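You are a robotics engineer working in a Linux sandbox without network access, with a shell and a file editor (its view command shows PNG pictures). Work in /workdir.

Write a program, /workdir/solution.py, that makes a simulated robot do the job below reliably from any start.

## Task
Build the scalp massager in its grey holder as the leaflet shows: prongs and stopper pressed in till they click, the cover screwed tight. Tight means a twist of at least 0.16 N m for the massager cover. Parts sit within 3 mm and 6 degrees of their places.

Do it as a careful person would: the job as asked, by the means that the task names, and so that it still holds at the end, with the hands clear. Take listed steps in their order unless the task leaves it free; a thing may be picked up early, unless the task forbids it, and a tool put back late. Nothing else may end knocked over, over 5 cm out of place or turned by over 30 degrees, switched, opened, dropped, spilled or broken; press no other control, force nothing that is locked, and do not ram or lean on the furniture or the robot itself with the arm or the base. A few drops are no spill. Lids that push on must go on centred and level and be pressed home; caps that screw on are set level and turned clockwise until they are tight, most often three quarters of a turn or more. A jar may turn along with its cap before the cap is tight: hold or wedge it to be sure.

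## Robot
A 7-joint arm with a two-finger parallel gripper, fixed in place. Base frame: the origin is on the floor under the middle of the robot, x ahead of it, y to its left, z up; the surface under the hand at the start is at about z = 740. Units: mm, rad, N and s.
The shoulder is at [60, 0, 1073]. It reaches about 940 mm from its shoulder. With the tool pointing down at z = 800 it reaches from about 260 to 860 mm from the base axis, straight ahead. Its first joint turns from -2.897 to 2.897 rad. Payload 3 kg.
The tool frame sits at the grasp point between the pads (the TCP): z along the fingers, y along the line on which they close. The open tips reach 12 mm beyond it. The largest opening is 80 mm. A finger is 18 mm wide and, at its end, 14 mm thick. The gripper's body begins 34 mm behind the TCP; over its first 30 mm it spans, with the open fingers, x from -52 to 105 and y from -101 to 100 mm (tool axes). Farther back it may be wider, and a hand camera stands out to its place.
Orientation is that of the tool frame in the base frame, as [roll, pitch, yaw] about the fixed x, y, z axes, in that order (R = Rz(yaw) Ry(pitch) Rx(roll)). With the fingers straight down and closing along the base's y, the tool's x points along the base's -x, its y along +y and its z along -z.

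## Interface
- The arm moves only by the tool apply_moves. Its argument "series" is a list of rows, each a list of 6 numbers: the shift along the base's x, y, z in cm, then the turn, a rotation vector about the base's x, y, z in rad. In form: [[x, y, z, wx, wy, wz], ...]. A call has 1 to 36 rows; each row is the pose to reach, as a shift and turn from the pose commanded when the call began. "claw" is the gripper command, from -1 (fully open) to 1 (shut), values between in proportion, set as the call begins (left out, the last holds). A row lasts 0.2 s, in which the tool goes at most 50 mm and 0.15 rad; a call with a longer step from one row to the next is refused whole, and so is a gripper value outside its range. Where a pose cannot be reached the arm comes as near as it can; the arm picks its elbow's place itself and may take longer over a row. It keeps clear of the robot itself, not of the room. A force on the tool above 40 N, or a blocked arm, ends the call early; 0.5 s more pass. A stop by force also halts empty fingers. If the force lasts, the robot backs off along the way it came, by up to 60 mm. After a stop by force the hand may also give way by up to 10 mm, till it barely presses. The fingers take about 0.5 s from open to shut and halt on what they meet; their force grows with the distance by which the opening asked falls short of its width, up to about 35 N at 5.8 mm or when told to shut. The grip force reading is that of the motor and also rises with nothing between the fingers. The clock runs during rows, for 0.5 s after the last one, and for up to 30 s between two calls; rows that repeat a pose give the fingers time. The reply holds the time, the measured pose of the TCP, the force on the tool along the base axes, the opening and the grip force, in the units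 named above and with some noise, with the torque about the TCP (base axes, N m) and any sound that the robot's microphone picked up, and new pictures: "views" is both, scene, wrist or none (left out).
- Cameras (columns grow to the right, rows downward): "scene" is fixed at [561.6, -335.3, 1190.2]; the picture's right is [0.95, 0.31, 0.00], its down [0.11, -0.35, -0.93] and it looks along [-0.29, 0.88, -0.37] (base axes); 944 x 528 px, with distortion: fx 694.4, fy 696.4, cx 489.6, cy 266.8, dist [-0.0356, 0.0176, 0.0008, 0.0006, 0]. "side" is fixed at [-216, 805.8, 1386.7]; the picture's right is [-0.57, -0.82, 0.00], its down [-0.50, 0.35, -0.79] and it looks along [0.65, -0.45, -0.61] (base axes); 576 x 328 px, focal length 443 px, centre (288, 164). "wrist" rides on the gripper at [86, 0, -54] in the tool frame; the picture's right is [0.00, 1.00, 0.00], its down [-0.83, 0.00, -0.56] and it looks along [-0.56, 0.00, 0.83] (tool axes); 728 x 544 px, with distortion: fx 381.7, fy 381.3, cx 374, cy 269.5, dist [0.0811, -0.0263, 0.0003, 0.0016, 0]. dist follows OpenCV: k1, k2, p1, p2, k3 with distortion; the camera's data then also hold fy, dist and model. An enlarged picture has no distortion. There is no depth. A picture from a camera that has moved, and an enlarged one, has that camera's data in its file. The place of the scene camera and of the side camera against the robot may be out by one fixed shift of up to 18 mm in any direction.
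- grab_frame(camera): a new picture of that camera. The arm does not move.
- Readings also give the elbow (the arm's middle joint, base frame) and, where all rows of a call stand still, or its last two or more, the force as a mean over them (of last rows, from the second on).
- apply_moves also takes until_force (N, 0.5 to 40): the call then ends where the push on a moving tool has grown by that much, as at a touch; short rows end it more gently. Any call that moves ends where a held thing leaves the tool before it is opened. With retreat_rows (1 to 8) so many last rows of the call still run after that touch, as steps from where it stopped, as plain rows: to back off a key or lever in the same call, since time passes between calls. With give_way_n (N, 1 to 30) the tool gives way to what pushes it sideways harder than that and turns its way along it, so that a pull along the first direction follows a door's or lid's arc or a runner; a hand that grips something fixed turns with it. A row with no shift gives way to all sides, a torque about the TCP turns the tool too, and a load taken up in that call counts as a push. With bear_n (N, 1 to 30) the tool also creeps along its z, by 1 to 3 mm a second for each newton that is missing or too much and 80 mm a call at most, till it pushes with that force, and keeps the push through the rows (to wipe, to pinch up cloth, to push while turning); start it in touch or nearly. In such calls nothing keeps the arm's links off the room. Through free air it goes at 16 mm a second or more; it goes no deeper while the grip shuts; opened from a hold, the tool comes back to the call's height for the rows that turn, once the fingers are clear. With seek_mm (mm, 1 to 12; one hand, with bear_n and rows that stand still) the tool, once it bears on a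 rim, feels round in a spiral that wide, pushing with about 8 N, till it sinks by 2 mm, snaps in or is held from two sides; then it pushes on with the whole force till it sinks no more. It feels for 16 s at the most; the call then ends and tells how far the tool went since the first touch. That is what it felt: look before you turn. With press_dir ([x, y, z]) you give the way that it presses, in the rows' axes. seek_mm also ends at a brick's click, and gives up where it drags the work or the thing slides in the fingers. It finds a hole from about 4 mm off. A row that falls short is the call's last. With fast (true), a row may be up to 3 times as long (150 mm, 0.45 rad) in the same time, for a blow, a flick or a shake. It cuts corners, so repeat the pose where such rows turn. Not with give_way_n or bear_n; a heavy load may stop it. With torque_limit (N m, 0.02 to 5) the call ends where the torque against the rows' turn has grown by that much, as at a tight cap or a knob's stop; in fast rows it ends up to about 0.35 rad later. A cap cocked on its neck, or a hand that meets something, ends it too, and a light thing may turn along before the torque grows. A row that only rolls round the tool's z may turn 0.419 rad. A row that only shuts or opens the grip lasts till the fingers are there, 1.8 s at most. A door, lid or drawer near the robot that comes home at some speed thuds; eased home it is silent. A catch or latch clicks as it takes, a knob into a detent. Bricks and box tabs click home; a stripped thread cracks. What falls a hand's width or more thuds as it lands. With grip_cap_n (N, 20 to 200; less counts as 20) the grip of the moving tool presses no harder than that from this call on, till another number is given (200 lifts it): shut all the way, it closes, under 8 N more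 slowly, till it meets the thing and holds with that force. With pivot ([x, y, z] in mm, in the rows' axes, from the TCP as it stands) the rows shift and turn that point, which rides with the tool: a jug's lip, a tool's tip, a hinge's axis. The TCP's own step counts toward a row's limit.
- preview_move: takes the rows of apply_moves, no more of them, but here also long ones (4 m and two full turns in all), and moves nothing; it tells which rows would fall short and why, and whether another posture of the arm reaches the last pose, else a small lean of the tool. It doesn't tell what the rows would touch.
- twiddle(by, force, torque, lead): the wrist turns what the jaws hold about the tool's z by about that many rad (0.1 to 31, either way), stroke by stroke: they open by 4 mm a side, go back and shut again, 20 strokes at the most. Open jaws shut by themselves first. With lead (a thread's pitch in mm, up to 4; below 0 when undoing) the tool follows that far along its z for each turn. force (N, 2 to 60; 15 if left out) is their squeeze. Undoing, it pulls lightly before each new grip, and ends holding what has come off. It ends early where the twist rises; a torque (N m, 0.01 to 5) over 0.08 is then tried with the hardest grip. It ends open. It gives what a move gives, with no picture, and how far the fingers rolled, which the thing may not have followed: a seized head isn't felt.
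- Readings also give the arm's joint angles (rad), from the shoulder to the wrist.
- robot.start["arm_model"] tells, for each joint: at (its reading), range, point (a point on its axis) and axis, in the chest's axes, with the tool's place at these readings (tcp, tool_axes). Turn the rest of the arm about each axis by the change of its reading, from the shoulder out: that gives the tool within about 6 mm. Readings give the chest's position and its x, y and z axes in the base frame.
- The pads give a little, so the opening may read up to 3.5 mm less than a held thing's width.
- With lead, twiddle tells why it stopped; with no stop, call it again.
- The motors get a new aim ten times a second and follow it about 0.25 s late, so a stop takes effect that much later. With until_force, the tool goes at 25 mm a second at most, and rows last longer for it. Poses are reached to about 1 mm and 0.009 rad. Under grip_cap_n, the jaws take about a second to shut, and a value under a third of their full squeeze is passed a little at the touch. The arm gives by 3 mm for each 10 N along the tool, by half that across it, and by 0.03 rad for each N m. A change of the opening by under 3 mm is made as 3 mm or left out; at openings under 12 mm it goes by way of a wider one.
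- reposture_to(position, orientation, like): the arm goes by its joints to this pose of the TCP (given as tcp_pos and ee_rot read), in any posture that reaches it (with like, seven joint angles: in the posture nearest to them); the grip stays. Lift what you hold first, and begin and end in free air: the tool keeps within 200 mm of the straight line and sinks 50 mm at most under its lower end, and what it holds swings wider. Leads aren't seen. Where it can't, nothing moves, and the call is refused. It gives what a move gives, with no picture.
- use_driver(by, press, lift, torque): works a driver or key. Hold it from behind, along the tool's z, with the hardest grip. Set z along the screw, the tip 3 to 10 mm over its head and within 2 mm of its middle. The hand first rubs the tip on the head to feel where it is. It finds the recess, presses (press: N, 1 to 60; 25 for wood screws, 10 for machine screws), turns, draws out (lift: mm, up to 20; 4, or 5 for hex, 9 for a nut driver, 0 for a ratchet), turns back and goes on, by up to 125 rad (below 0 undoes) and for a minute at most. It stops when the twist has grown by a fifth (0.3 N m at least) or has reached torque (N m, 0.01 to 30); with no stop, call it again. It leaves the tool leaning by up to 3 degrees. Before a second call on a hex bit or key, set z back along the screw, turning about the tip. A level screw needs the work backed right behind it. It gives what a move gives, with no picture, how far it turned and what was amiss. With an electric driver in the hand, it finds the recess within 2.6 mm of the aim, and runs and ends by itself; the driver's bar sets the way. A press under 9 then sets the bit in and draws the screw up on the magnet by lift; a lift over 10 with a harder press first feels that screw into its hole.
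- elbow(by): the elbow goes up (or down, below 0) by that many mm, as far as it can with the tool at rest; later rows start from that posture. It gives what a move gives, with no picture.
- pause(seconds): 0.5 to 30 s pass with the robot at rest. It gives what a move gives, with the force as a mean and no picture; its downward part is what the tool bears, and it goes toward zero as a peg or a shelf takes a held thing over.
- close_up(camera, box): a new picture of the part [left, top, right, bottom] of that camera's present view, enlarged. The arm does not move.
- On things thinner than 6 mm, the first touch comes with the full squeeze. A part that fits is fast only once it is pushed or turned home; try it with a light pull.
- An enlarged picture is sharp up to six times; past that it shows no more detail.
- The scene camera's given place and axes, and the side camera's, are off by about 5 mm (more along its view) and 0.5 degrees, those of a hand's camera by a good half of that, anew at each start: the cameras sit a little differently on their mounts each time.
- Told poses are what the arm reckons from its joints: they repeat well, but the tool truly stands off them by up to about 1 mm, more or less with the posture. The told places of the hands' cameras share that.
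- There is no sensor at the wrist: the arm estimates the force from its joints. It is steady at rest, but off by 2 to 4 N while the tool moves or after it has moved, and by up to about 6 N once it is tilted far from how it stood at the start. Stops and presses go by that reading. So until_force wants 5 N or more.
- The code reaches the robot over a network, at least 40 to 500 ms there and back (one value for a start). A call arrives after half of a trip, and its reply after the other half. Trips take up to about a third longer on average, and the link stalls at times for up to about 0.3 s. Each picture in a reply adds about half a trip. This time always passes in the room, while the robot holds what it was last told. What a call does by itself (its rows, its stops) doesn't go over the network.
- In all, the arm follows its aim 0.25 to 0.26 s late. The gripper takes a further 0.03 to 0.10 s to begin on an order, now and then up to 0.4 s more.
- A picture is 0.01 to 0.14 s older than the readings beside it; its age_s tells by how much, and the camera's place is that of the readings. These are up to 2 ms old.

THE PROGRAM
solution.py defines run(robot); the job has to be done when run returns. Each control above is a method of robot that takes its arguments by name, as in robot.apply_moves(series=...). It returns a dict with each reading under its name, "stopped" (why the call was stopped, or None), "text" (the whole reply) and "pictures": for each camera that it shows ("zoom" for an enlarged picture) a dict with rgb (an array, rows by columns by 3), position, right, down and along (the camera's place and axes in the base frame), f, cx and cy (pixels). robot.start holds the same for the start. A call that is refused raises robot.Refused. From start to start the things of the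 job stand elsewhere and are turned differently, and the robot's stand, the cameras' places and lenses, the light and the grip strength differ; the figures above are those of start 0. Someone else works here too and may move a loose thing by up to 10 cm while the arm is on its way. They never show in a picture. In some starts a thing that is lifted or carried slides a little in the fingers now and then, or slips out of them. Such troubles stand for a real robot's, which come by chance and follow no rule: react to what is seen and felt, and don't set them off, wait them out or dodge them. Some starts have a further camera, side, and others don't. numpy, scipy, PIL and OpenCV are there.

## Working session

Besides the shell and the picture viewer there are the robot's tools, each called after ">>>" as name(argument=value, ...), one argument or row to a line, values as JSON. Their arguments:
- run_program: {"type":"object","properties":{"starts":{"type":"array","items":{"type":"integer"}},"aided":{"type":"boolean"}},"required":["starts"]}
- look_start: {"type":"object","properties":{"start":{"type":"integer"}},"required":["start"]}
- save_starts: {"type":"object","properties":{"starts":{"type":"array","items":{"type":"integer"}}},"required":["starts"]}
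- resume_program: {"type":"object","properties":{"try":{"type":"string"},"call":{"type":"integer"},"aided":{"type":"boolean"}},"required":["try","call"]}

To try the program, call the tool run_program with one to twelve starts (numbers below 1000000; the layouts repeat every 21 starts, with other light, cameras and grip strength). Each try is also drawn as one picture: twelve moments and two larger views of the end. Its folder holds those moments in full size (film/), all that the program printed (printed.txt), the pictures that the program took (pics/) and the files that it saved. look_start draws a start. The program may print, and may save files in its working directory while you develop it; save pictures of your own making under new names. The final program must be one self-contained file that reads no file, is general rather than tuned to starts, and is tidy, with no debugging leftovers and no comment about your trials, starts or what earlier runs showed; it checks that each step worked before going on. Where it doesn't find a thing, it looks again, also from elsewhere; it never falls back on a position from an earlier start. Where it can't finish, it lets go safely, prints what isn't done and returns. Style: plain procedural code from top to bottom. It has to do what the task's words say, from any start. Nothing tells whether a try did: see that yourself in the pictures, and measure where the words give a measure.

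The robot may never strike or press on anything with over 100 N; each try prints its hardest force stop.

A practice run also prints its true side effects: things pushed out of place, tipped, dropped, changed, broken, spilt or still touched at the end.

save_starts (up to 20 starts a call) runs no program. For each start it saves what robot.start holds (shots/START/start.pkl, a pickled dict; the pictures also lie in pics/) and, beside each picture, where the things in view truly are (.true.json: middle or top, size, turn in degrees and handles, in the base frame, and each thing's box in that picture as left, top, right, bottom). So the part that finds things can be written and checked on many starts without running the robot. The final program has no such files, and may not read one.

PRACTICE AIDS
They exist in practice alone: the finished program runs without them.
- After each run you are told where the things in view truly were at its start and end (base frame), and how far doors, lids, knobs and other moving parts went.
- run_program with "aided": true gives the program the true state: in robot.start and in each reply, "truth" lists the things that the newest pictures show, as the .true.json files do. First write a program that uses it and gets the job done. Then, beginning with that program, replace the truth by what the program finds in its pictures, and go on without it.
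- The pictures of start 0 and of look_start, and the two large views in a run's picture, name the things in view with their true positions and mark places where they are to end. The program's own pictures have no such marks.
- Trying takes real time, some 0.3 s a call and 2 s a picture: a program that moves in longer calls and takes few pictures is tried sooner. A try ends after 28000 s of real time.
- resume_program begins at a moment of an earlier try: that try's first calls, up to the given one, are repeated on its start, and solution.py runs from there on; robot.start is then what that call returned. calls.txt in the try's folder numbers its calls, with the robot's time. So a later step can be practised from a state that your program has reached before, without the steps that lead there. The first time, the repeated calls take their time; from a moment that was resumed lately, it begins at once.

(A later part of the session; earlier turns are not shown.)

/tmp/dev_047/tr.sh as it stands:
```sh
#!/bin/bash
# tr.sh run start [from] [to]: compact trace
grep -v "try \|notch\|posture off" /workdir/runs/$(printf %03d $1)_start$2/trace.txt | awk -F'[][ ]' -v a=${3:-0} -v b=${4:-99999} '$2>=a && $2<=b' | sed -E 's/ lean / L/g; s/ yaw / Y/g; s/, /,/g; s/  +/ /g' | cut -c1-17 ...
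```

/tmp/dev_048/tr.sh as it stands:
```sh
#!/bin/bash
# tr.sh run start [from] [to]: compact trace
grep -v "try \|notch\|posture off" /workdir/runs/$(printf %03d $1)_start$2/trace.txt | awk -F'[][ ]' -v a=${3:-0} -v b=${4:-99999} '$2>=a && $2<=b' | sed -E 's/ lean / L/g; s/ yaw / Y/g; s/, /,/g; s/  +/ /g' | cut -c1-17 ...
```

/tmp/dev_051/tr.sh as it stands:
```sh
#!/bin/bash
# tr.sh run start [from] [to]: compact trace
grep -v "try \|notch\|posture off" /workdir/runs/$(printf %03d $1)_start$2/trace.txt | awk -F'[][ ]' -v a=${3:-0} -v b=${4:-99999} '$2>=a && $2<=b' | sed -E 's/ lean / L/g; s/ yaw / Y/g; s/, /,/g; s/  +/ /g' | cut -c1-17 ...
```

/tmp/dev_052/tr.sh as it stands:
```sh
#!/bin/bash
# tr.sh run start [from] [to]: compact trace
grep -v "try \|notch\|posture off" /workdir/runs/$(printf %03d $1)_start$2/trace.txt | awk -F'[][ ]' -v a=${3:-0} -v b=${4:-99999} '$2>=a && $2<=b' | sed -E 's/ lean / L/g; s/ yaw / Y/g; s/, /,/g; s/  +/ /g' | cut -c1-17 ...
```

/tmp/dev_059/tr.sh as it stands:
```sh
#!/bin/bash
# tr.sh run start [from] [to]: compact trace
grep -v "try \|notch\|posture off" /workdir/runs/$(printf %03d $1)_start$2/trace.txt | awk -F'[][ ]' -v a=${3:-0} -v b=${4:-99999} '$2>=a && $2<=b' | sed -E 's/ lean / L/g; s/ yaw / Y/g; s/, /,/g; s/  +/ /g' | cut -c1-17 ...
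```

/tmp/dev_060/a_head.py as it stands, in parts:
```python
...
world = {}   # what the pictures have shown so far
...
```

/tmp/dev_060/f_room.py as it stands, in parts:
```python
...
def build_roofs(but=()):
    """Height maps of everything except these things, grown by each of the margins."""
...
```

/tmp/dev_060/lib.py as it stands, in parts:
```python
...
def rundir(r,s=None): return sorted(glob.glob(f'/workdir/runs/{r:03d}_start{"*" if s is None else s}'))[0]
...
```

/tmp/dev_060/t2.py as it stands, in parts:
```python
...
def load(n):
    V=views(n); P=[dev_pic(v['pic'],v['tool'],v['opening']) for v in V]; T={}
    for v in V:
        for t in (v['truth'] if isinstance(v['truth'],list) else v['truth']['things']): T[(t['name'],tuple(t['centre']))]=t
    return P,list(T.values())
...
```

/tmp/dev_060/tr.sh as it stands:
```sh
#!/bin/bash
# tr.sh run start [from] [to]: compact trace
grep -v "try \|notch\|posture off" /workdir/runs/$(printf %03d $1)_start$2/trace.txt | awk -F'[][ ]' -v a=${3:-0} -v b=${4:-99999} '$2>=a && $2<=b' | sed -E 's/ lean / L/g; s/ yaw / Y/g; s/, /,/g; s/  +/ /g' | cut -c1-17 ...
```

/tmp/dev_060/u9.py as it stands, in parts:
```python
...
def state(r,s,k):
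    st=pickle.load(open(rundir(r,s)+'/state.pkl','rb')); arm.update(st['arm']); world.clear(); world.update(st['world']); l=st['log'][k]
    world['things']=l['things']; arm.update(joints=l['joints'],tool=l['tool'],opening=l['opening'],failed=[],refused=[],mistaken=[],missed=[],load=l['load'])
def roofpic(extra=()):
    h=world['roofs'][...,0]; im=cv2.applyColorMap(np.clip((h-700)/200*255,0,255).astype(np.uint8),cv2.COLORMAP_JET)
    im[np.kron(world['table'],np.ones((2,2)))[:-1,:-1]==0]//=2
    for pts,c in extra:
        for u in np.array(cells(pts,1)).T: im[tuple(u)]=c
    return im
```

```bash
cd /workdir; dev/tr.sh 60 201 | grep -v "lowered\|reached\|  grip\|refit\|held\|in hand\|pressed\|turned" | head -120
```

```text
[7 p2] mount [1.2,-1.7,4.47,-0.03,0.13,0.05] [0.0,0.0,0.0]
[24 p9] mount [0.95,-2.99,3.46,-0.29,0.15,0.08] [0.1,-0.0,0.3,-0.1,0.0,-0.2]
[26 p10] shove [616.9,579.2,747.0] L83.1 Y-160.9 False 1 23.1 [-31. 27. 0.] => [593.4,589.3,747.0] L83.1 Y151.3
[31 p11] hover prong [616.9,579.2,747.0] L83.1 Y-160.9 -> [616.6,579.2,747.0] L83.1 Y-160.9 0.93
[43 p12] move aside cover [740.3,529.9,740.0] L0.0 Y-0.9 30 5 65 4.7
[46 p13] hover cover [740.3,529.9,740.0] L0.0 Y-0.9 -> [739.1,529.5,739.8] L0.0 Y-1.8 0.94
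[52 p13] grip 43.2
[59 p13] parked [458.5,411.4,740.0] L0.0 Y-90.0 left -0.3
[63 p14] move aside prong [613.7,587.7,747.0] L83.1 Y179.4 lengthwise 1 62 15.3
[67 p15] hover prong [613.7,587.7,747.0] L83.1 Y179.4 -> [612.6,588.8,747.0] L83.1 Y-177.6 1.0
[75 p15] grip 48.0
[84 p16] parked [292.5,453.4,746.9] L83.0 Y-90.0 left 0.3
[90 p19] fetch plate [361.8,375.1,739.2] L0.0 Y106.1 (0,0) 3 28
[94 p20] hover plate [361.8,375.1,739.2] L0.0 Y106.1 -> [361.0,375.9,739.4] L0.0 Y106.1 0.97
[101 p20] grip 11.6
[120 p24] fetch prong [292.7,454.0,746.9] L83.0 Y-90.0 (1,44) 4 25
[125 p25] hover prong [292.7,454.0,746.9] L83.0 Y-90.0 -> [299.5,456.1,747.0] L83.1 Y-84.4 1.0
[132 p25] grip 13.2
[153 p28] SOUND ['heard: snap']
[158 p29] fetch prong [782.4,429.0,747.0] L83.1 Y-124.7 (-1,24) 3 25
[162 p30] hover prong [782.4,429.0,747.0] L83.1 Y-124.7 -> [781.2,429.1,747.0] L83.1 Y-124.5 1.0
[169 p30] grip 13.0
[190 p33] SOUND ['heard: snap']
[195 p34] move aside prong [466.6,602.6,747.0] L83.1 Y-68.2 (-1,0) 5 29 2.7
[199 p35] hover prong [466.6,602.6,747.0] L83.1 Y-68.2 -> [466.0,602.7,747.0] L83.1 Y-68.2 1.0
[204 p35] grip 13.2
[212 p36] parked [338.5,398.5,746.9] L83.0 Y-120.0 left -0.2
[217 p37] fetch prong [338.7,398.5,746.9] L83.0 Y-120.0 (1,38) 5 25
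[223 p38] hover prong [338.7,398.5,746.9] L83.0 Y-120.0 -> [339.1,398.8,747.0] L83.1 Y-121.3 0.94
[230 p38] grip 13.0
[251 p41] SOUND ['heard: snap']
[256 p42] move aside prong [325.7,628.4,747.0] L83.1 Y-14.4 lengthwise 5 62 5.0
[259 p43] hover prong [325.7,628.4,747.0] L83.1 Y-14.4 -> [324.2,628.8,747.0] L83.1 Y-13.4 0.99
[267 p43] grip 47.8
[275 p44] parked [302.5,419.4,746.9] L83.0 Y-90.0 left 11.5
[280 p45] fetch prong [301.9,420.5,746.9] L83.0 Y-90.0 (1,38) 4 25
[285 p46] hover prong [301.9,420.5,746.9] L83.0 Y-90.0 -> [301.9,420.5,747.0] L83.1 Y-90.0 0.0
[285 p46] TROUBLE place_prong the prong is no longer where it was
[293 p48] move aside prong [318.5,425.0,747.0] L83.1 Y-86.0 (-1,0) 3 29 4.7
[298 p49] hover prong [318.5,425.0,747.0] L83.1 Y-86.0 -> [317.2,424.8,747.0] L83.1 Y-85.8 1.0
[305 p49] grip 13.0
[310 p50] parked [339.6,381.4,746.9] L83.0 Y-150.0 left 0.1
[315 p51] fetch prong [339.8,381.0,746.9] L83.0 Y-150.0 (1,38) 5 25
[319 p52] hover prong [339.8,381.0,746.9] L83.0 Y-150.0 -> [340.7,382.2,747.0] L83.1 Y-149.7 0.93
[326 p52] grip 13.0
[328 p53] TROUBLE place_prong the prong has slipped out of the fingers
[336 p55] fetch prong [340.7,380.8,747.0] L83.1 Y-149.8 (1,38) 5 25
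[341 p56] hover prong [340.7,380.8,747.0] L83.1 Y-149.8 -> [340.2,382.2,747.0] L83.1 Y-149.7 0.93
[348 p56] grip 13.0
[374 p59] SOUND ['heard: snap']
[379 p60] move aside prong [556.1,639.4,747.0] L83.1 Y147.1 lengthwise 3 62 11.3
[382 p61] hover prong [556.1,639.4,747.0] L83.1 Y147.1 -> [556.0,640.1,747.0] L83.1 Y148.9 0.99
[388 p61] grip 47.8
[404 p66] move aside prong [437.4,639.8,747.0] L83.1 Y107.6 (1,0) 4 25 2.0
[407 p67] hover prong [437.4,639.8,747.0] L83.1 Y107.6 -> [436.6,640.5,747.0] L83.1 Y107.9 0.92
[414 p67] grip 13.2
[422 p68] parked [302.5,419.4,746.9] L83.0 Y-90.0 left 0.1
[426 p69] fetch prong [302.5,419.3,746.9] L83.0 Y-90.0 (-1,24) 4 25
[430 p69] TROUBLE place_prong the arm does not take the posture that is needed
[439 p71] vanished prong [303. 419. 747.] 68 68 0.13
[439 p71] fetch prong [309.8,418.7,747.0] L83.1 Y-83.4 (1,38) 2 25
[444 p72] hover prong [309.8,418.7,747.0] L83.1 Y-83.4 -> [308.7,420.6,747.0] L83.1 Y-83.1 0.94
[451 p72] grip 13.2
[475 p75] SOUND ['heard: snap']
[480 p76] fetch tank [374.3,510.4,739.7] L0.0 Y0.5 0 5 43
[483 p77] hover tank [374.3,510.4,739.7] L0.0 Y0.5 -> [372.3,510.0,739.9] L0.0 Y1.4 0.95
[490 p77] grip 21.4
[514 p81] fetch cover [458.3,411.5,740.0] L0.0 Y-90.0 0 5 65
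[518 p82] hover cover [458.3,411.5,740.0] L0.0 Y-90.0 -> [458.8,411.9,739.8] L0.0 Y-88.1 0.87
[523 p82] grip 43.2
[586 p85] cover [('[581.1,510.5,788.9] L0.0 Y0.4',np.float64(0.92)),('[581.1,510.5,788.9] L0.0 Y0.4',np.float64(0.92))]
[589 p86] fetch stopper [701.0,392.6,779.0] L0.0 Y0.5 0 2 43
[592 p87] hover stopper [701.0,392.6,779.0] L0.0 Y0.5 -> [700.1,393.1,779.1] L0.0 Y2.7 1.0
[597 p87] grip 19.2
[617 p89] SOUND ['heard: snap']
```

View /workdir/runs/060_start201/film.png

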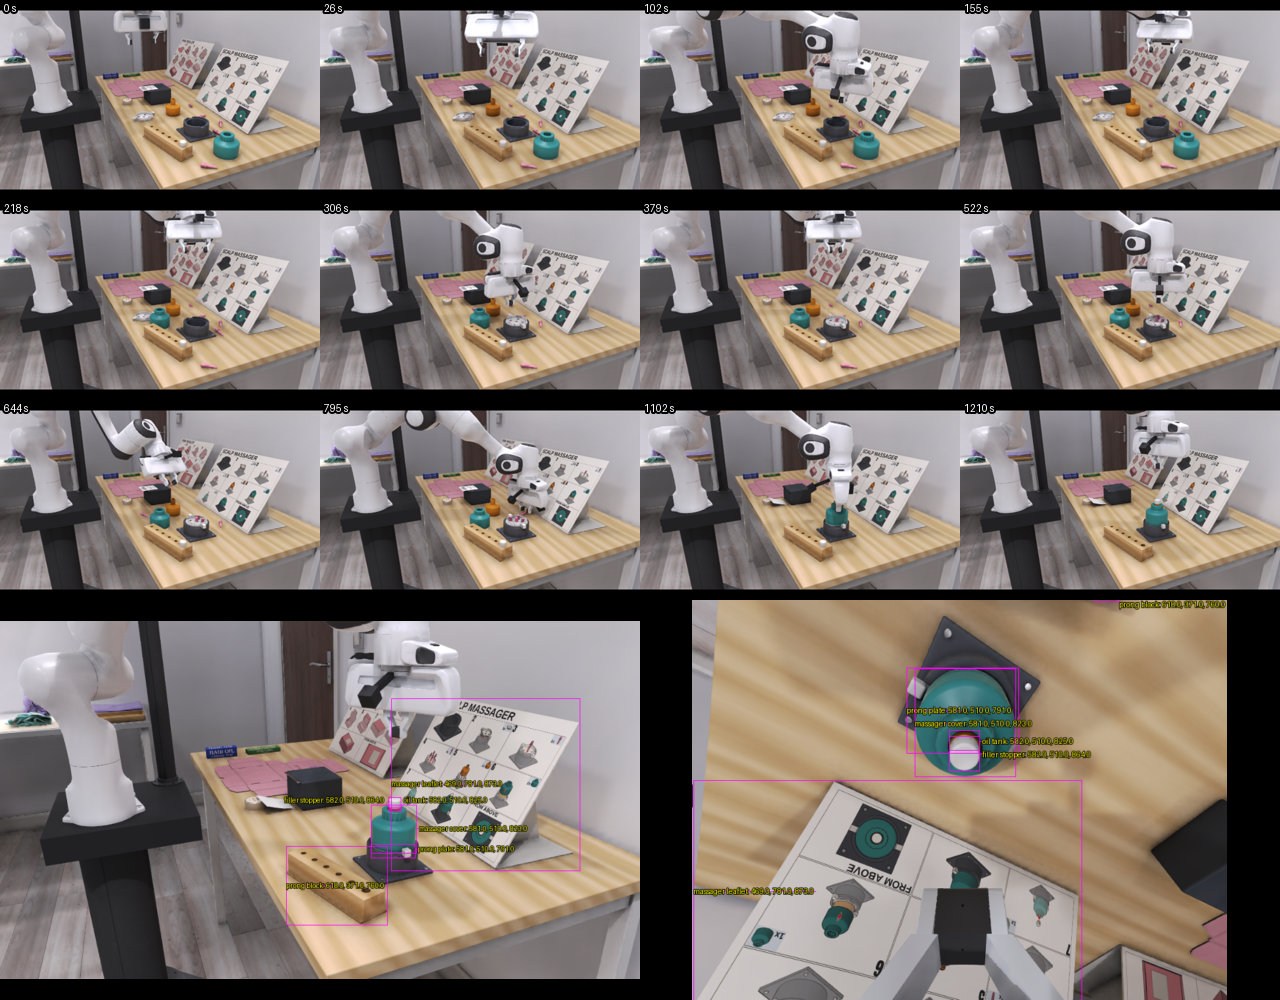

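```bash
cd /workdir; grep -n "" runs/060_start201/trace.txt | awk -F'[][ ]' '$2>=385 && $2<=446' | cut -c1-330; sed -n '385,446p' runs/060_start201/calls.txt | tr '\n' ';'; ls runs/060_start201/pics | grep png | sed -n '62,78p'
```

```text
127:[386 p61]   reached, left -1.2 off [ 0.2 -0.1  1.2]
128:[388 p61]   grip 47.8
129:[389 p62]   held [556.0, 640.1, 747.0] lean 83.1 yaw 148.9 -> [555.7, 640.4, 747.0] lean 83.1 yaw 147.0 0.98
130:[393 p62]    STOP the held thing left the tool; the commanded pose is now the measured o [-1.  0. -0.] op 0.0 [420. 546. 835.]
131:[393 p62] TROUBLE place_prong the arm was stopped on its way: the held thing left the tool
132:[398 p63]   refit plate [583.1, 512.0, 784.0] lean 0.0 yaw 0.3 -> [580.8, 511.5, 783.3] lean 0.0 yaw 0.5 0.87
133:[398 p63]   refit head [597.2, 495.3, 788.6] lean 0.0 yaw 0.5 -> [597.2, 495.3, 788.6] lean 0.0 yaw 0.5 0.0
134:[400 p64]      try prong [554.7, 489.1, 751.8] lean 83.1 yaw 168.0 0.11 0.0
135:[400 p64]      try prong [604.0, 527.0, 751.8] lean 83.1 yaw 108.0 0.11 0.0
136:[402 p65]      try prong [549.8, 477.3, 750.0] lean 88.3 yaw 48.0 0.24 0.0
137:[402 p65]      try prong [554.0, 514.1, 751.8] lean 83.1 yaw 144.0 0.21 0.0
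138:[402 p65]      try prong [589.7, 513.3, 751.8] lean 83.1 yaw 96.0 0.11 0.0
139:[404 p66]      try prong [437.4, 639.8, 747.0] lean 83.1 yaw 107.6 0.84 1.0
140:[404 p66] move aside prong [437.4, 639.8, 747.0] lean 83.1 yaw 107.6 (1, 0) 4 25 2.0
141:[407 p67]   hover prong [437.4, 639.8, 747.0] lean 83.1 yaw 107.6 -> [436.6, 640.5, 747.0] lean 83.1 yaw 107.9 0.92
142:[413 p67]   reached, left -0.2 off [ 0.2 -0.5  0.2]
143:[414 p67]   grip 13.2
144:[415 p68]   held [436.6, 640.5, 747.0] lean 83.1 yaw 107.9 -> [437.3, 640.3, 746.9] lean 83.1 yaw 107.3 0.89
145:[422 p68]   parked [302.5, 419.4, 746.9] lean 83.0 yaw -90.0 left 0.1
146:[426 p69] fetch prong [302.5, 419.3, 746.9] lean 83.0 yaw -90.0 (-1, 24) 4 25
147:[429 p69]    posture off [-0.03  0.01  0.08  0.    0.23 -0.   -0.2 ] [ 0.35  0.48  0.55  2.61 -0.21 -0.2  -0.55]
148:[430 p69]    posture off [-0.03  0.01  0.08  0.    0.23 -0.   -0.2 ] [ 0.35  0.48  0.55  2.61 -0.21 -0.2  -0.55]
149:[430 p69] TROUBLE place_prong the arm does not take the posture that is needed
150:[437 p70]   refit plate [580.8, 511.5, 784.0] lean 0.0 yaw 0.5 -> [580.9, 511.4, 783.3] lean 0.0 yaw 0.5 0.88
151:[437 p70]   refit head [597.3, 495.3, 788.6] lean 0.0 yaw 0.5 -> [597.3, 495.3, 788.6] lean 0.0 yaw 0.5 0.0
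152:[439 p71]    vanished prong [303. 419. 747.] 68 68 0.13
153:[439 p71]      try prong [309.8, 418.7, 747.0] lean 83.1 yaw -83.4 0.65 0.97
154:[439 p71] fetch prong [309.8, 418.7, 747.0] lean 83.1 yaw -83.4 (1, 38) 2 25
155:[444 p72]   hover prong [309.8, 418.7, 747.0] lean 83.1 yaw -83.4 -> [308.7, 420.6, 747.0] lean 83.1 yaw -83.1 0.94
385 751.4 s apply_moves;386 753.4 s apply_moves;387 754.3 s apply_moves;388 756.1 s apply_moves;389 757.0 s apply_moves;390 759.0 s apply_moves;391 760.5 s reposture_to;392 762.3 s reposture_to;393 764.1 s reposture_to;394 765.1 s apply_moves;395 766.2 s apply_moves;396 768.0 s apply_moves;397 769.6 s reposture_to;398 770.6 s apply_moves;399 772.7 s reposture_to;400 773.6 s apply_moves;401 776.7 s reposture_to;402 777.6 s apply_moves;403 782.1 s reposture_to;404 783.0 s apply_moves;405 786.6 s apply_moves;406 788.5 s reposture_to;407 789.4 s apply_moves;408 790.6 s apply_moves;409 791.9 s apply_moves;410 792.8 s apply_moves;411 793.7 s apply_moves;412 795.1 s apply_moves;413 797.0 s apply_moves;414 798.3 s apply_moves;415 799.2 s apply_moves;416 801.2 s apply_moves;417 802.7 s reposture_to;418 805.2 s reposture_to;419 807.7 s reposture_to;420 809.1 s reposture_to;421 811.1 s apply_moves;422 813.2 s apply_moves;423 814.9 s apply_moves;424 816.6 s apply_moves;425 818.4 s reposture_to;426 819.3 s apply_moves;427 821.0 s apply_moves;428 823.5 s reposture_to;429 825.9 s reposture_to;430 827.2 s reposture_to;431 828.3 s apply_moves;432 829.4 s apply_moves;433 831.2 s apply_moves;434 832.8 s reposture_to;435 834.5 s reposture_to;436 836.1 s reposture_to;437 837.0 s apply_moves;438 839.1 s reposture_to;439 840.0 s apply_moves;440 842.9 s apply_moves;441 845.0 s reposture_to;442 847.0 s reposture_to;443 849.1 s reposture_to;444 850.0 s apply_moves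;445 851.2 s apply_moves;446 852.5 s apply_moves;395_wrist.png
410_wrist.png
419_wrist.png
422_wrist.png
430_wrist.png
439_wrist.png
441_wrist.png
443_wrist.png
445_wrist.png
448_wrist.png
457_wrist.png
468_wrist.png
479_wrist.png
482_wrist.png
487_wrist.png
495_wrist.png
502_wrist.png
```

```bash
cd /workdir; cat dev/h_survey.py; cat dev/u9.py; cat dev/z_log.py; cat /tmp/zm.py
```

```text
# ---------------------------------------------------------------- the survey

WANTED = {'cover': 1, 'tank': 1, 'plate': 1, 'stopper': 1, 'prong': 5}


def find_holder():
    """Sweep the camera to both sides of where the hand started, till the holder shows. Gives pictures of it."""
    facing = bearing(arm['zero tool'][:3, 3] - arm['points'][0])
    for radius, side in itertools.product((680, 540), (0, -28, 28, -56, 56, -84, 84)):
        world.clear()
        world.update(things=[], middle=arm['points'][0] + radius * heading(facing + side))
        arm['mount'] = np.eye(4)
        try:
            pictures = [view_from_above(world['middle'], 430)]
            map_table(pictures)
            search('holder', pictures)
            for holder in known('holder'):
                world['middle'] = holder['place'][:3, 3].copy()
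                pictures = turn_over_holder(1050, (-2.3, 0.8))
                calibrate([pictures])
                if agreement('holder', holder['place'], pictures) > CONVINCING['holder']:
                    return pictures
        except Trouble:
            continue
    raise Trouble('the holder is not to be seen')


def turn_over_holder(height, rolls):
    """Pictures of the holder between which only the last joint turns."""
    out = world['middle'] - arm['points'][0]
    spot = world['middle'] - heading(bearing(out)) * max(0, np.hypot(*out[:2]) - 720)
    found = postures([hand_down((*spot[:2], height), bearing(out) + 180)])
    if len(found) == 0:
        raise Trouble('the holder is out of reach')
    pictures = []
    for roll in sorted(rolls, key=lambda roll: abs(roll - arm['joints'][6])):
        travel(np.r_[found[0][:6], roll])
        pictures.append(look())
    return pictures


def calibrate(groups):
    """Find how the wrist camera truly sits, from groups of pictures of the holder.

    The arm's own error is the same within a group, so the holder may shift a little between groups.
    """
    holder = known('holder')[0]
    spread = np.r_[3, 3, 7, [0.4] * 3, 20, 20, 0, 0, 0, 20, [0.6, 0.6, 0.4] * len(groups)]
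    done = np.r_[arm['mount'][:3, 3], Rotation.from_matrix(arm['mount'][:3, :3]).as_rotvec(degrees=True),
                 np.zeros(len(spread) - 6)]
    start = holder['place'] = flat(*holder['place'][:2, 3], TABLE, bearing(holder['place'][:3, 0]))
    for reach in (16, 12, 8, 5, 3, 2, 1.2, 1.2):
        matches = []
        for k, group in enumerate(groups):
            shift = slice(12 + 3 * k, 15 + 3 * k)
            place = pose(done[shift]) @ holder['place']
            for picture in group:
                points, out, offsets, sizes = edges('holder', place, picture, known(but=holder), reach)
                rows = np.zeros((len(points), len(spread)))
                rows[:, :6], rows[:, 6:12] = -leverage(points, out, camera(picture)), leverage(points, out, place)
                rows[:, shift] = out
                matches.append((rows, offsets, sizes))
        done = done + robust_step(matches, spread, done, reach, 40 * len(matches))
        arm['mount'], holder['place'] = nudge(done[:6]), start @ nudge(done[6:12])
    holder['place'] = pose(done[-3:] * (1, 1, 0)) @ holder['place']
    dbg('mount', done[:6].round(2).tolist(), done[12:].round(1).tolist()) # DEV


def find_notches(pictures):
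    """Turn the holder's pose so that x runs through the notches, where the lip's dark inner edge is missing."""
    holder = known('holder')[0]
    section = [(r, y, SEAT + 1.5) for r in np.arange(39, 46, 0.5) for y in (-5, 0, 5)]
    roughness = []
    for quarter in range(4):
        points = apply(holder['place'] @ turn('z', 90 * quarter), section)
        shades = np.log([sample(picture['rgb'][..., 1], pixels(picture, points)) + 5 for picture in pictures])
        roughness.append(np.nansum(shades.std(1)))
    dbg('notch', np.round(roughness, 2)) # DEV
    if roughness[0] + roughness[2] > roughness[1] + roughness[3]:
        holder['place'] = holder['place'] @ turn('z', 90)


def find_parts(pictures):
    """Search the pictures for whatever is still missing. Tells whether all is found."""
    if not known('block'):
        search('block', pictures)
        for block in known('block'):   # its longer end is the one that the stopper stands on
            ends = [block['place'] @ turn('z', yaw) for yaw in (0, 180)]
            qualities = [fit('stopper', end @ STOPPER_ON_BLOCK, pictures, (1, 1, 1, 0, 0, 0))[1] for end in ends]
            block['place'] = ends[np.argmax(qualities)]
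    for kind, count in WANTED.items():
        if len(known(kind)) < count:
            search(kind, pictures, count - len(known(kind)))
    return bool(known('block')) and all(len(known(kind)) == count for kind, count in WANTED.items())


def map_area(pictures):
    """Where the parts may lie: on the table, within reach, and in front of the leaflet."""
    map_table(pictures)
    search('leaflet', pictures)
    world['area'] = cv2.dilate(world['table'], round_kernel(15)) * (from_shoulder() < 980)
    for leaflet in known('leaflet'):
        foot = flat(*leaflet['place'][:3, 3], bearing(leaflet['place'][:3, 0]))
        world['area'] *= apply(inv(foot), cell_points(2))[..., 1] < 0


def map_clutter():
    """Whatever covers the wood and is none of the known things counts as a tall obstacle."""
    covered = world['table'] * (1 - world['wood'])
    for thing in known():
        covered = erase(covered, thing, 2, 20)
    covered = cv2.morphologyEx(covered, cv2.MORPH_OPEN, round_kernel(9))
    height = TABLE + 85 if known('leaflet') else TALLEST
    world['clutter'] = (covered.repeat(2, 0).repeat(2, 1)[:-1, :-1] * height).astype(np.float32)


def overhead_spots():
    """Places to look down from: first four that cover the work area, then more in between."""
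    rings = [(215, 45), (190, 0), (330, 22), (330, 67), (90, 45)]
    holder = known('holder')[0]['place']
    return [apply(holder, radius * heading(first + 90 * k)) for radius, first in rings for k in range(4)]


def find_missing(pictures, spots):
    """Search these pictures, and then new ones from over the spots, till all parts are known."""
    spots = list(spots)
    while not find_parts(pictures):
        if not spots:
            missing = [kind for kind, count in WANTED.items() if len(known(kind)) < count]
            raise Trouble(f"not to be seen: {', '.join(missing or ['block'])}")
        try:
            pictures = pictures + [view_from_above(spots.pop(0), 420)]
        except Trouble:
            rise(1070)


def drop_vanished(picture, things):
    """Forget those of these things whose places the picture shows to be empty. Tells whether there were any."""
    before = len(known())
    for thing in things:
        offsets = edges(thing['kind'], thing['place'], picture, known(but=thing), 2.5)[2]
        whole = outline_length(thing['kind'], thing['place'], picture)
        if len(offsets) > max(10, 0.6 * whole) and np.isfinite(offsets).mean() < 0.25:
            dbg('   vanished', thing['kind'], thing['place'][:3, 3].round(), len(offsets), whole, np.isfinite(offsets).mean().round(2))  # DEV
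            forget(thing)
            arm['missed'].append(thing)
    return len(known()) < before


def review():
    """Look over the work area, and find again whatever has been moved."""
    build_roofs()
    picture = view_from_above(world['middle'], 400)
    drop_vanished(picture, loose())
    find_missing([picture], overhead_spots())


def survey():
    rise(1070)
    high = find_holder()
    spots = overhead_spots()
    pictures = [view_from_above(spot, 420) for spot in spots[:4]] + high
    map_area(pictures)
    find_missing(pictures, spots[4:])
    map_clutter()
    build_roofs()
    low = turn_over_holder(885, (-2.9, -0.8, 1.3))
    calibrate([high, low])
    find_notches(low)
    world.update(surveyed=True, clearings=14)

import sys; sys.path.insert(0,'/workdir/dev')
exec(open('/workdir/dev/lib.py').read())
def state(r,s,k):
    st=pickle.load(open(rundir(r,s)+'/state.pkl','rb')); arm.update(st['arm']); world.clear(); world.update(st['world']); l=st['log'][k]
    world['things']=l['things']; arm.update(joints=l['joints'],tool=l['tool'],opening=l['opening'],failed=[],refused=[],mistaken=[],missed=[],load=l['load'])
def roofpic(extra=()):
    h=world['roofs'][...,0]; im=cv2.applyColorMap(np.clip((h-700)/200*255,0,255).astype(np.uint8),cv2.COLORMAP_JET)
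    im[np.kron(world['table'],np.ones((2,2)))[:-1,:-1]==0]//=2
    for pts,c in extra:
        for u in np.array(cells(pts,1)).T: im[tuple(u)]=c
    return im


# ---- development only
import sys, pickle, time, traceback
DEBUG = False
LOG = []
CALLS = [0]
def show(p): return f'{np.round(p[:3,3],1).tolist()} lean {lean(p):.1f} yaw {bearing(p[:3,0]):.1f}'
def dbg(*a):
    with open('trace.txt', 'a') as f: print(f'[{CALLS[0]-1} p{len(LOG)-1}]', *a, file=f)
_note = note
def note(reply):
    CALLS[0] += 1
    r = _note(reply)
    if 'heard' in r['text']: dbg('   SOUND', [l for l in r['text'].splitlines() if 'heard' in l])
    if reply.get('stopped') and 'asked' not in reply['stopped']: dbg('   STOP', reply['stopped'][:70], np.round(reply['ft_force']), 'op', reply['opening'], np.round(reply['tcp_pos']))
    arm['truth'] = reply.get('truth') or arm.get('truth')
    return r
_look = look
def look():
    p = _look()
    LOG.append(dict(tool=arm['tool'], opening=arm['opening'], joints=arm['joints'], mount=arm['mount'].copy(), by=[f.name for f in traceback.extract_stack()[-4:-1]],
                    things=[dict(t) for t in world['things']], load=arm.get('load') and dict(arm['load']), truth=arm.get('truth'), call=CALLS[0]-1))
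    return p
def save_log():
    pickle.dump(dict(log=LOG, world={k: v for k, v in world.items() if k != 'roofs'}, arm={k: v for k, v in arm.items() if k != 'robot'}), open('state.pkl', 'wb'))
_run = run
def run(robot):
    t = time.process_time()
    try: _run(robot)
    except Exception: dbg(traceback.format_exc()); print(traceback.format_exc()[-300:])
    finally: save_log()
    print('cpu', round(time.process_time() - t), len(LOG), 'pics', CALLS[0], 'calls', arm['clicks'], 'clicks')
import glob,cv2,numpy as np,sys
f=sorted(glob.glob(sorted(glob.glob('/workdir/runs/0*_start*'))[-1]+'/pics/*zoom*.png'))
ims=[cv2.resize(cv2.imread(x),(500,354)) for x in f]
while len(ims)%3: ims.append(ims[0]*0)
cv2.imwrite('/tmp/m.png',np.vstack([np.hstack(ims[i:i+3]) for i in range(0,len(ims),3)]))
```

```bash
cd /workdir; python3 - <<'P'
import cv2,numpy as np,glob,os
f=[x for x in sorted(glob.glob('runs/060_start201/pics/*wrist.png')) if 380<=int(os.path.basename(x)[:3])<=470]
ims=[]
for x in f:
    im=cv2.resize(cv2.imread(x),(364,272)); cv2.putText(im,os.path.basename(x)[:3],(5,20),0,0.7,(0,255,255),2); ims.append(im)
while len(ims)%4: ims.append(ims[0]*0)
cv2.imwrite('/tmp/m.png',np.vstack([np.hstack(ims[i:i+4]) for i in range(0,len(ims),4)]))
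print(f)
P
ls runs/060_start201/film; grep -n "REFUSED" runs/060_start201/trace.txt | cut -c1-300
```

```text
['runs/060_start201/pics/380_wrist.png', 'runs/060_start201/pics/388_wrist.png', 'runs/060_start201/pics/395_wrist.png', 'runs/060_start201/pics/410_wrist.png', 'runs/060_start201/pics/419_wrist.png', 'runs/060_start201/pics/422_wrist.png', 'runs/060_start201/pics/430_wrist.png', 'runs/060_start201/pics/439_wrist.png', 'runs/060_start201/pics/441_wrist.png', 'runs/060_start201/pics/443_wrist.png', 'runs/060_start201/pics/445_wrist.png', 'runs/060_start201/pics/448_wrist.png', 'runs/060_start201/pics/457_wrist.png', 'runs/060_start201/pics/468_wrist.png']
00_0s.png
01_26s.png
02_102s.png
03_155s.png
04_218s.png
05_306s.png
06_379s.png
07_522s.png
08_644s.png
09_795s.png
10_1102s.png
11_1210s.png
```

View /tmp/m.png

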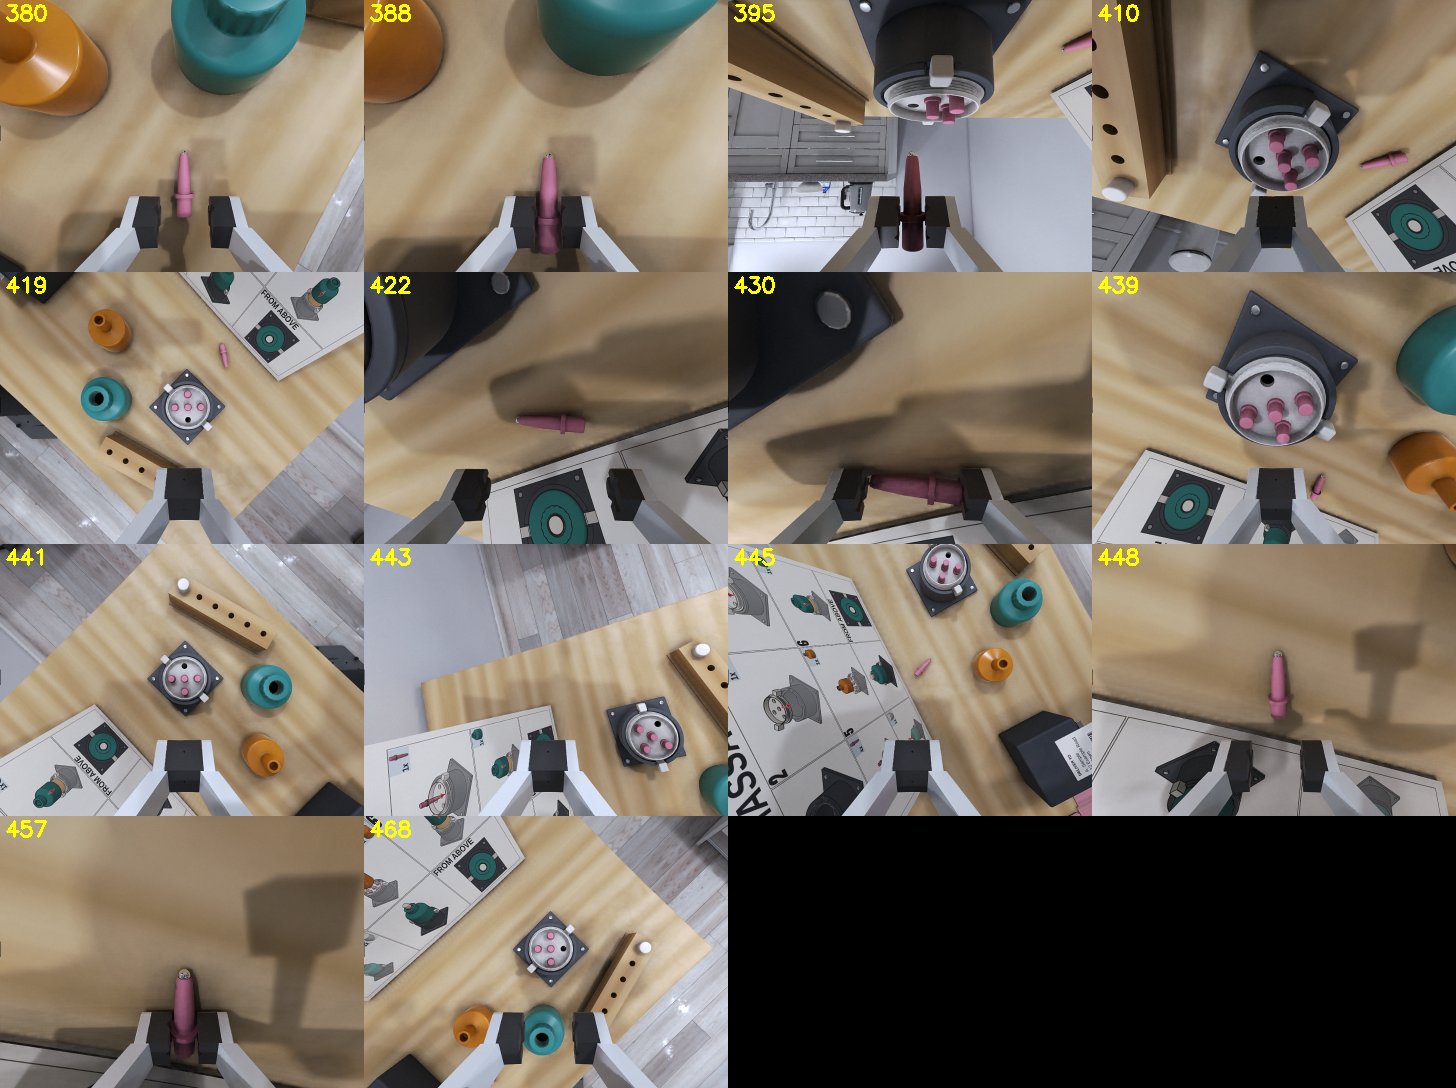

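```bash
cd /workdir; cat > /tmp/t20.py <<'P'
exec(open('/workdir/dev/u9.py').read())
st=pickle.load(open(rundir(60,201)+'/state.pkl','rb'))
for k,l in enumerate(st['log']):
    if 64<=k<=84: print(k,l['call'],l['by'],l['tool'][:3,3].round(),l['tool'][:3,2].round(2),l['tool'][:3,0].round(2),l['joints'].round(2))
state(60,201,69); build_roofs()
im=roofpic([(np.array([[302,419,0.]]),(255,255,255))])
print(im.shape, world['middle'])
cv2.imwrite('/tmp/r.png',im)
P
python3 /tmp/t20.py; python3 - <<'P'
import cv2,numpy as np,glob,os
f=[x for x in sorted(glob.glob('/workdir/runs/060_start201/pics/*wrist.png')) if 468<=int(os.path.basename(x)[:3])<=580]
ims=[]
for x in f:
    im=cv2.resize(cv2.imread(x),(364,272)); cv2.putText(im,os.path.basename(x)[:3],(5,20),0,0.7,(0,255,255),2); ims.append(im)
while len(ims)%4: ims.append(ims[0]*0)
cv2.imwrite('/tmp/m.png',np.vstack([np.hstack(ims[i:i+4]) for i in range(0,len(ims),4)]))
P
```

```text
64 400 ['fetch', 'review', 'view_from_above'] [ 550.  538. 1047.] [ 0.39 -0.4  -0.83] [ 0.58 -0.59  0.56] [ 0.96  0.69  0.04  1.16 -0.61  1.45 -1.24]
65 402 ['review', 'find_missing', 'view_from_above'] [ 642.  624. 1065.] [ 0.66 -0.03 -0.75] [ 0.71 -0.31  0.63] [ 0.92  0.9   0.    0.89 -0.7   1.01 -1.62]
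66 404 ['review', 'find_missing', 'view_from_above'] [ 392.  682. 1067.] [ 0.49 -0.27 -0.83] [ 0.73 -0.4   0.56] [ 1.25  0.88  0.05  0.8  -0.61  1.6  -1.33]
67 407 ['take', 'line_up', 'look_closely'] [437. 642. 799.] [ 0. -0. -1.] [ 0.3  -0.95  0.  ] [ 1.01  0.97  0.04  1.29 -0.05  0.88 -0.81]
68 415 ['fetch', 'loosen', 'take'] [436. 643. 754.] [ 0. -0. -1.] [ 0.3  -0.95  0.  ] [ 1.01  1.06  0.04  1.24 -0.06  0.84 -0.81]
69 426 ['fetch', 'review', 'view_from_above'] [ 550.  480. 1047.] [ 0.39  0.39 -0.83] [0.59 0.58 0.56] [ 0.1   0.31  0.68  2.03 -0.49  0.3  -2.8 ]
70 437 ['recover', 'inspect_plate', 'hover_over'] [580. 510. 867.] [-0.  0. -1.] [-0. -1.  0.] [ 0.74  0.79  0.04  1.41 -0.03  0.94 -0.78]
71 439 ['fetch', 'review', 'view_from_above'] [ 550.  539. 1047.] [ 0.39 -0.4  -0.83] [ 0.58 -0.59  0.56] [ 0.96  0.69  0.04  1.17 -0.61  1.45 -1.23]
72 444 ['take', 'line_up', 'look_closely'] [310. 416. 801.] [-0.07  0.61 -0.79] [-0.09  0.78  0.62] [0.84 0.37 0.18 2.41 1.99 0.38 0.52]
73 452 ['place_prong', 'fetch', 'take'] [309. 418. 757.] [-0.07  0.61 -0.79] [-0.09  0.78  0.62] [0.86 0.5  0.15 2.34 2.11 0.41 0.37]
74 459 ['work', 'place_prong', 'carry_to'] [570. 523. 873.] [ 0.5  -0.49 -0.71] [-0.51  0.5  -0.7 ] [ 1.56  1.19 -0.95  1.29  0.1   1.09  1.71]
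75 471 ['place_prong', 'inspect_plate', 'hover_over'] [595. 493. 867.] [-0. -0. -1.] [-0.71  0.7  -0.  ] [ 0.91  0.8  -0.22  1.41  0.19  0.95  1.43]
76 480 ['fetch', 'review', 'view_from_above'] [ 589.  470. 1047.] [-0.14  0.54 -0.83] [-0.21  0.8   0.56] [ 0.75  0.42 -0.16  1.64  0.76  1.    1.53]
77 483 ['take', 'line_up', 'look_closely'] [427. 497. 848.] [ 0.  0. -1.] [-0.97  0.25 -0.  ] [ 0.95  0.52 -0.02  1.96  0.01  0.66  1.18]
78 495 ['work', 'place_tank', 'carry_to'] [629. 483. 894.] [-0. -0. -1.] [-0.87  0.5  -0.  ] [ 0.74  0.82 -0.04  1.29  0.04  1.03  1.21]
79 506 ['place_tank', 'press', 'hover_over'] [581. 511. 922.] [ 0.  0. -1.] [-0.87  0.5   0.  ] [ 0.8   0.72 -0.04  1.4   0.03  1.03  1.28]
80 512 ['run', 'work', 'place_tank'] [581. 511. 918.] [ 0.  0. -1.] [-0.87  0.5   0.  ] [ 0.8   0.72 -0.03  1.4   0.03  1.02  1.28]
81 514 ['fetch', 'review', 'view_from_above'] [ 607.  480. 1048.] [-0.39  0.4  -0.83] [-0.58  0.59  0.56] [0.56 0.69 0.02 1.16 0.57 1.44 1.25]
82 518 ['take', 'line_up', 'look_closely'] [514. 411. 850.] [-0.  0. -1.] [-1.  0.  0.] [0.73 0.5  0.   1.98 0.   0.66 0.74]
83 529 ['work', 'place_cover', 'carry_to'] [629. 484. 932.] [-0. -0. -1.] [-0.87  0.49  0.  ] [ 0.72  0.77 -0.02  1.27  0.02  1.1   1.21]
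84 540 ['work', 'place_cover', 'hover_over'] [581. 510. 924.] [ 0.  0. -1.] [-0.87  0.5  -0.  ] [ 0.78  0.72 -0.01  1.4   0.01  1.03  1.29]
(1001, 1001, 3) [578.48802705 509.38697034 744.54054703]
```

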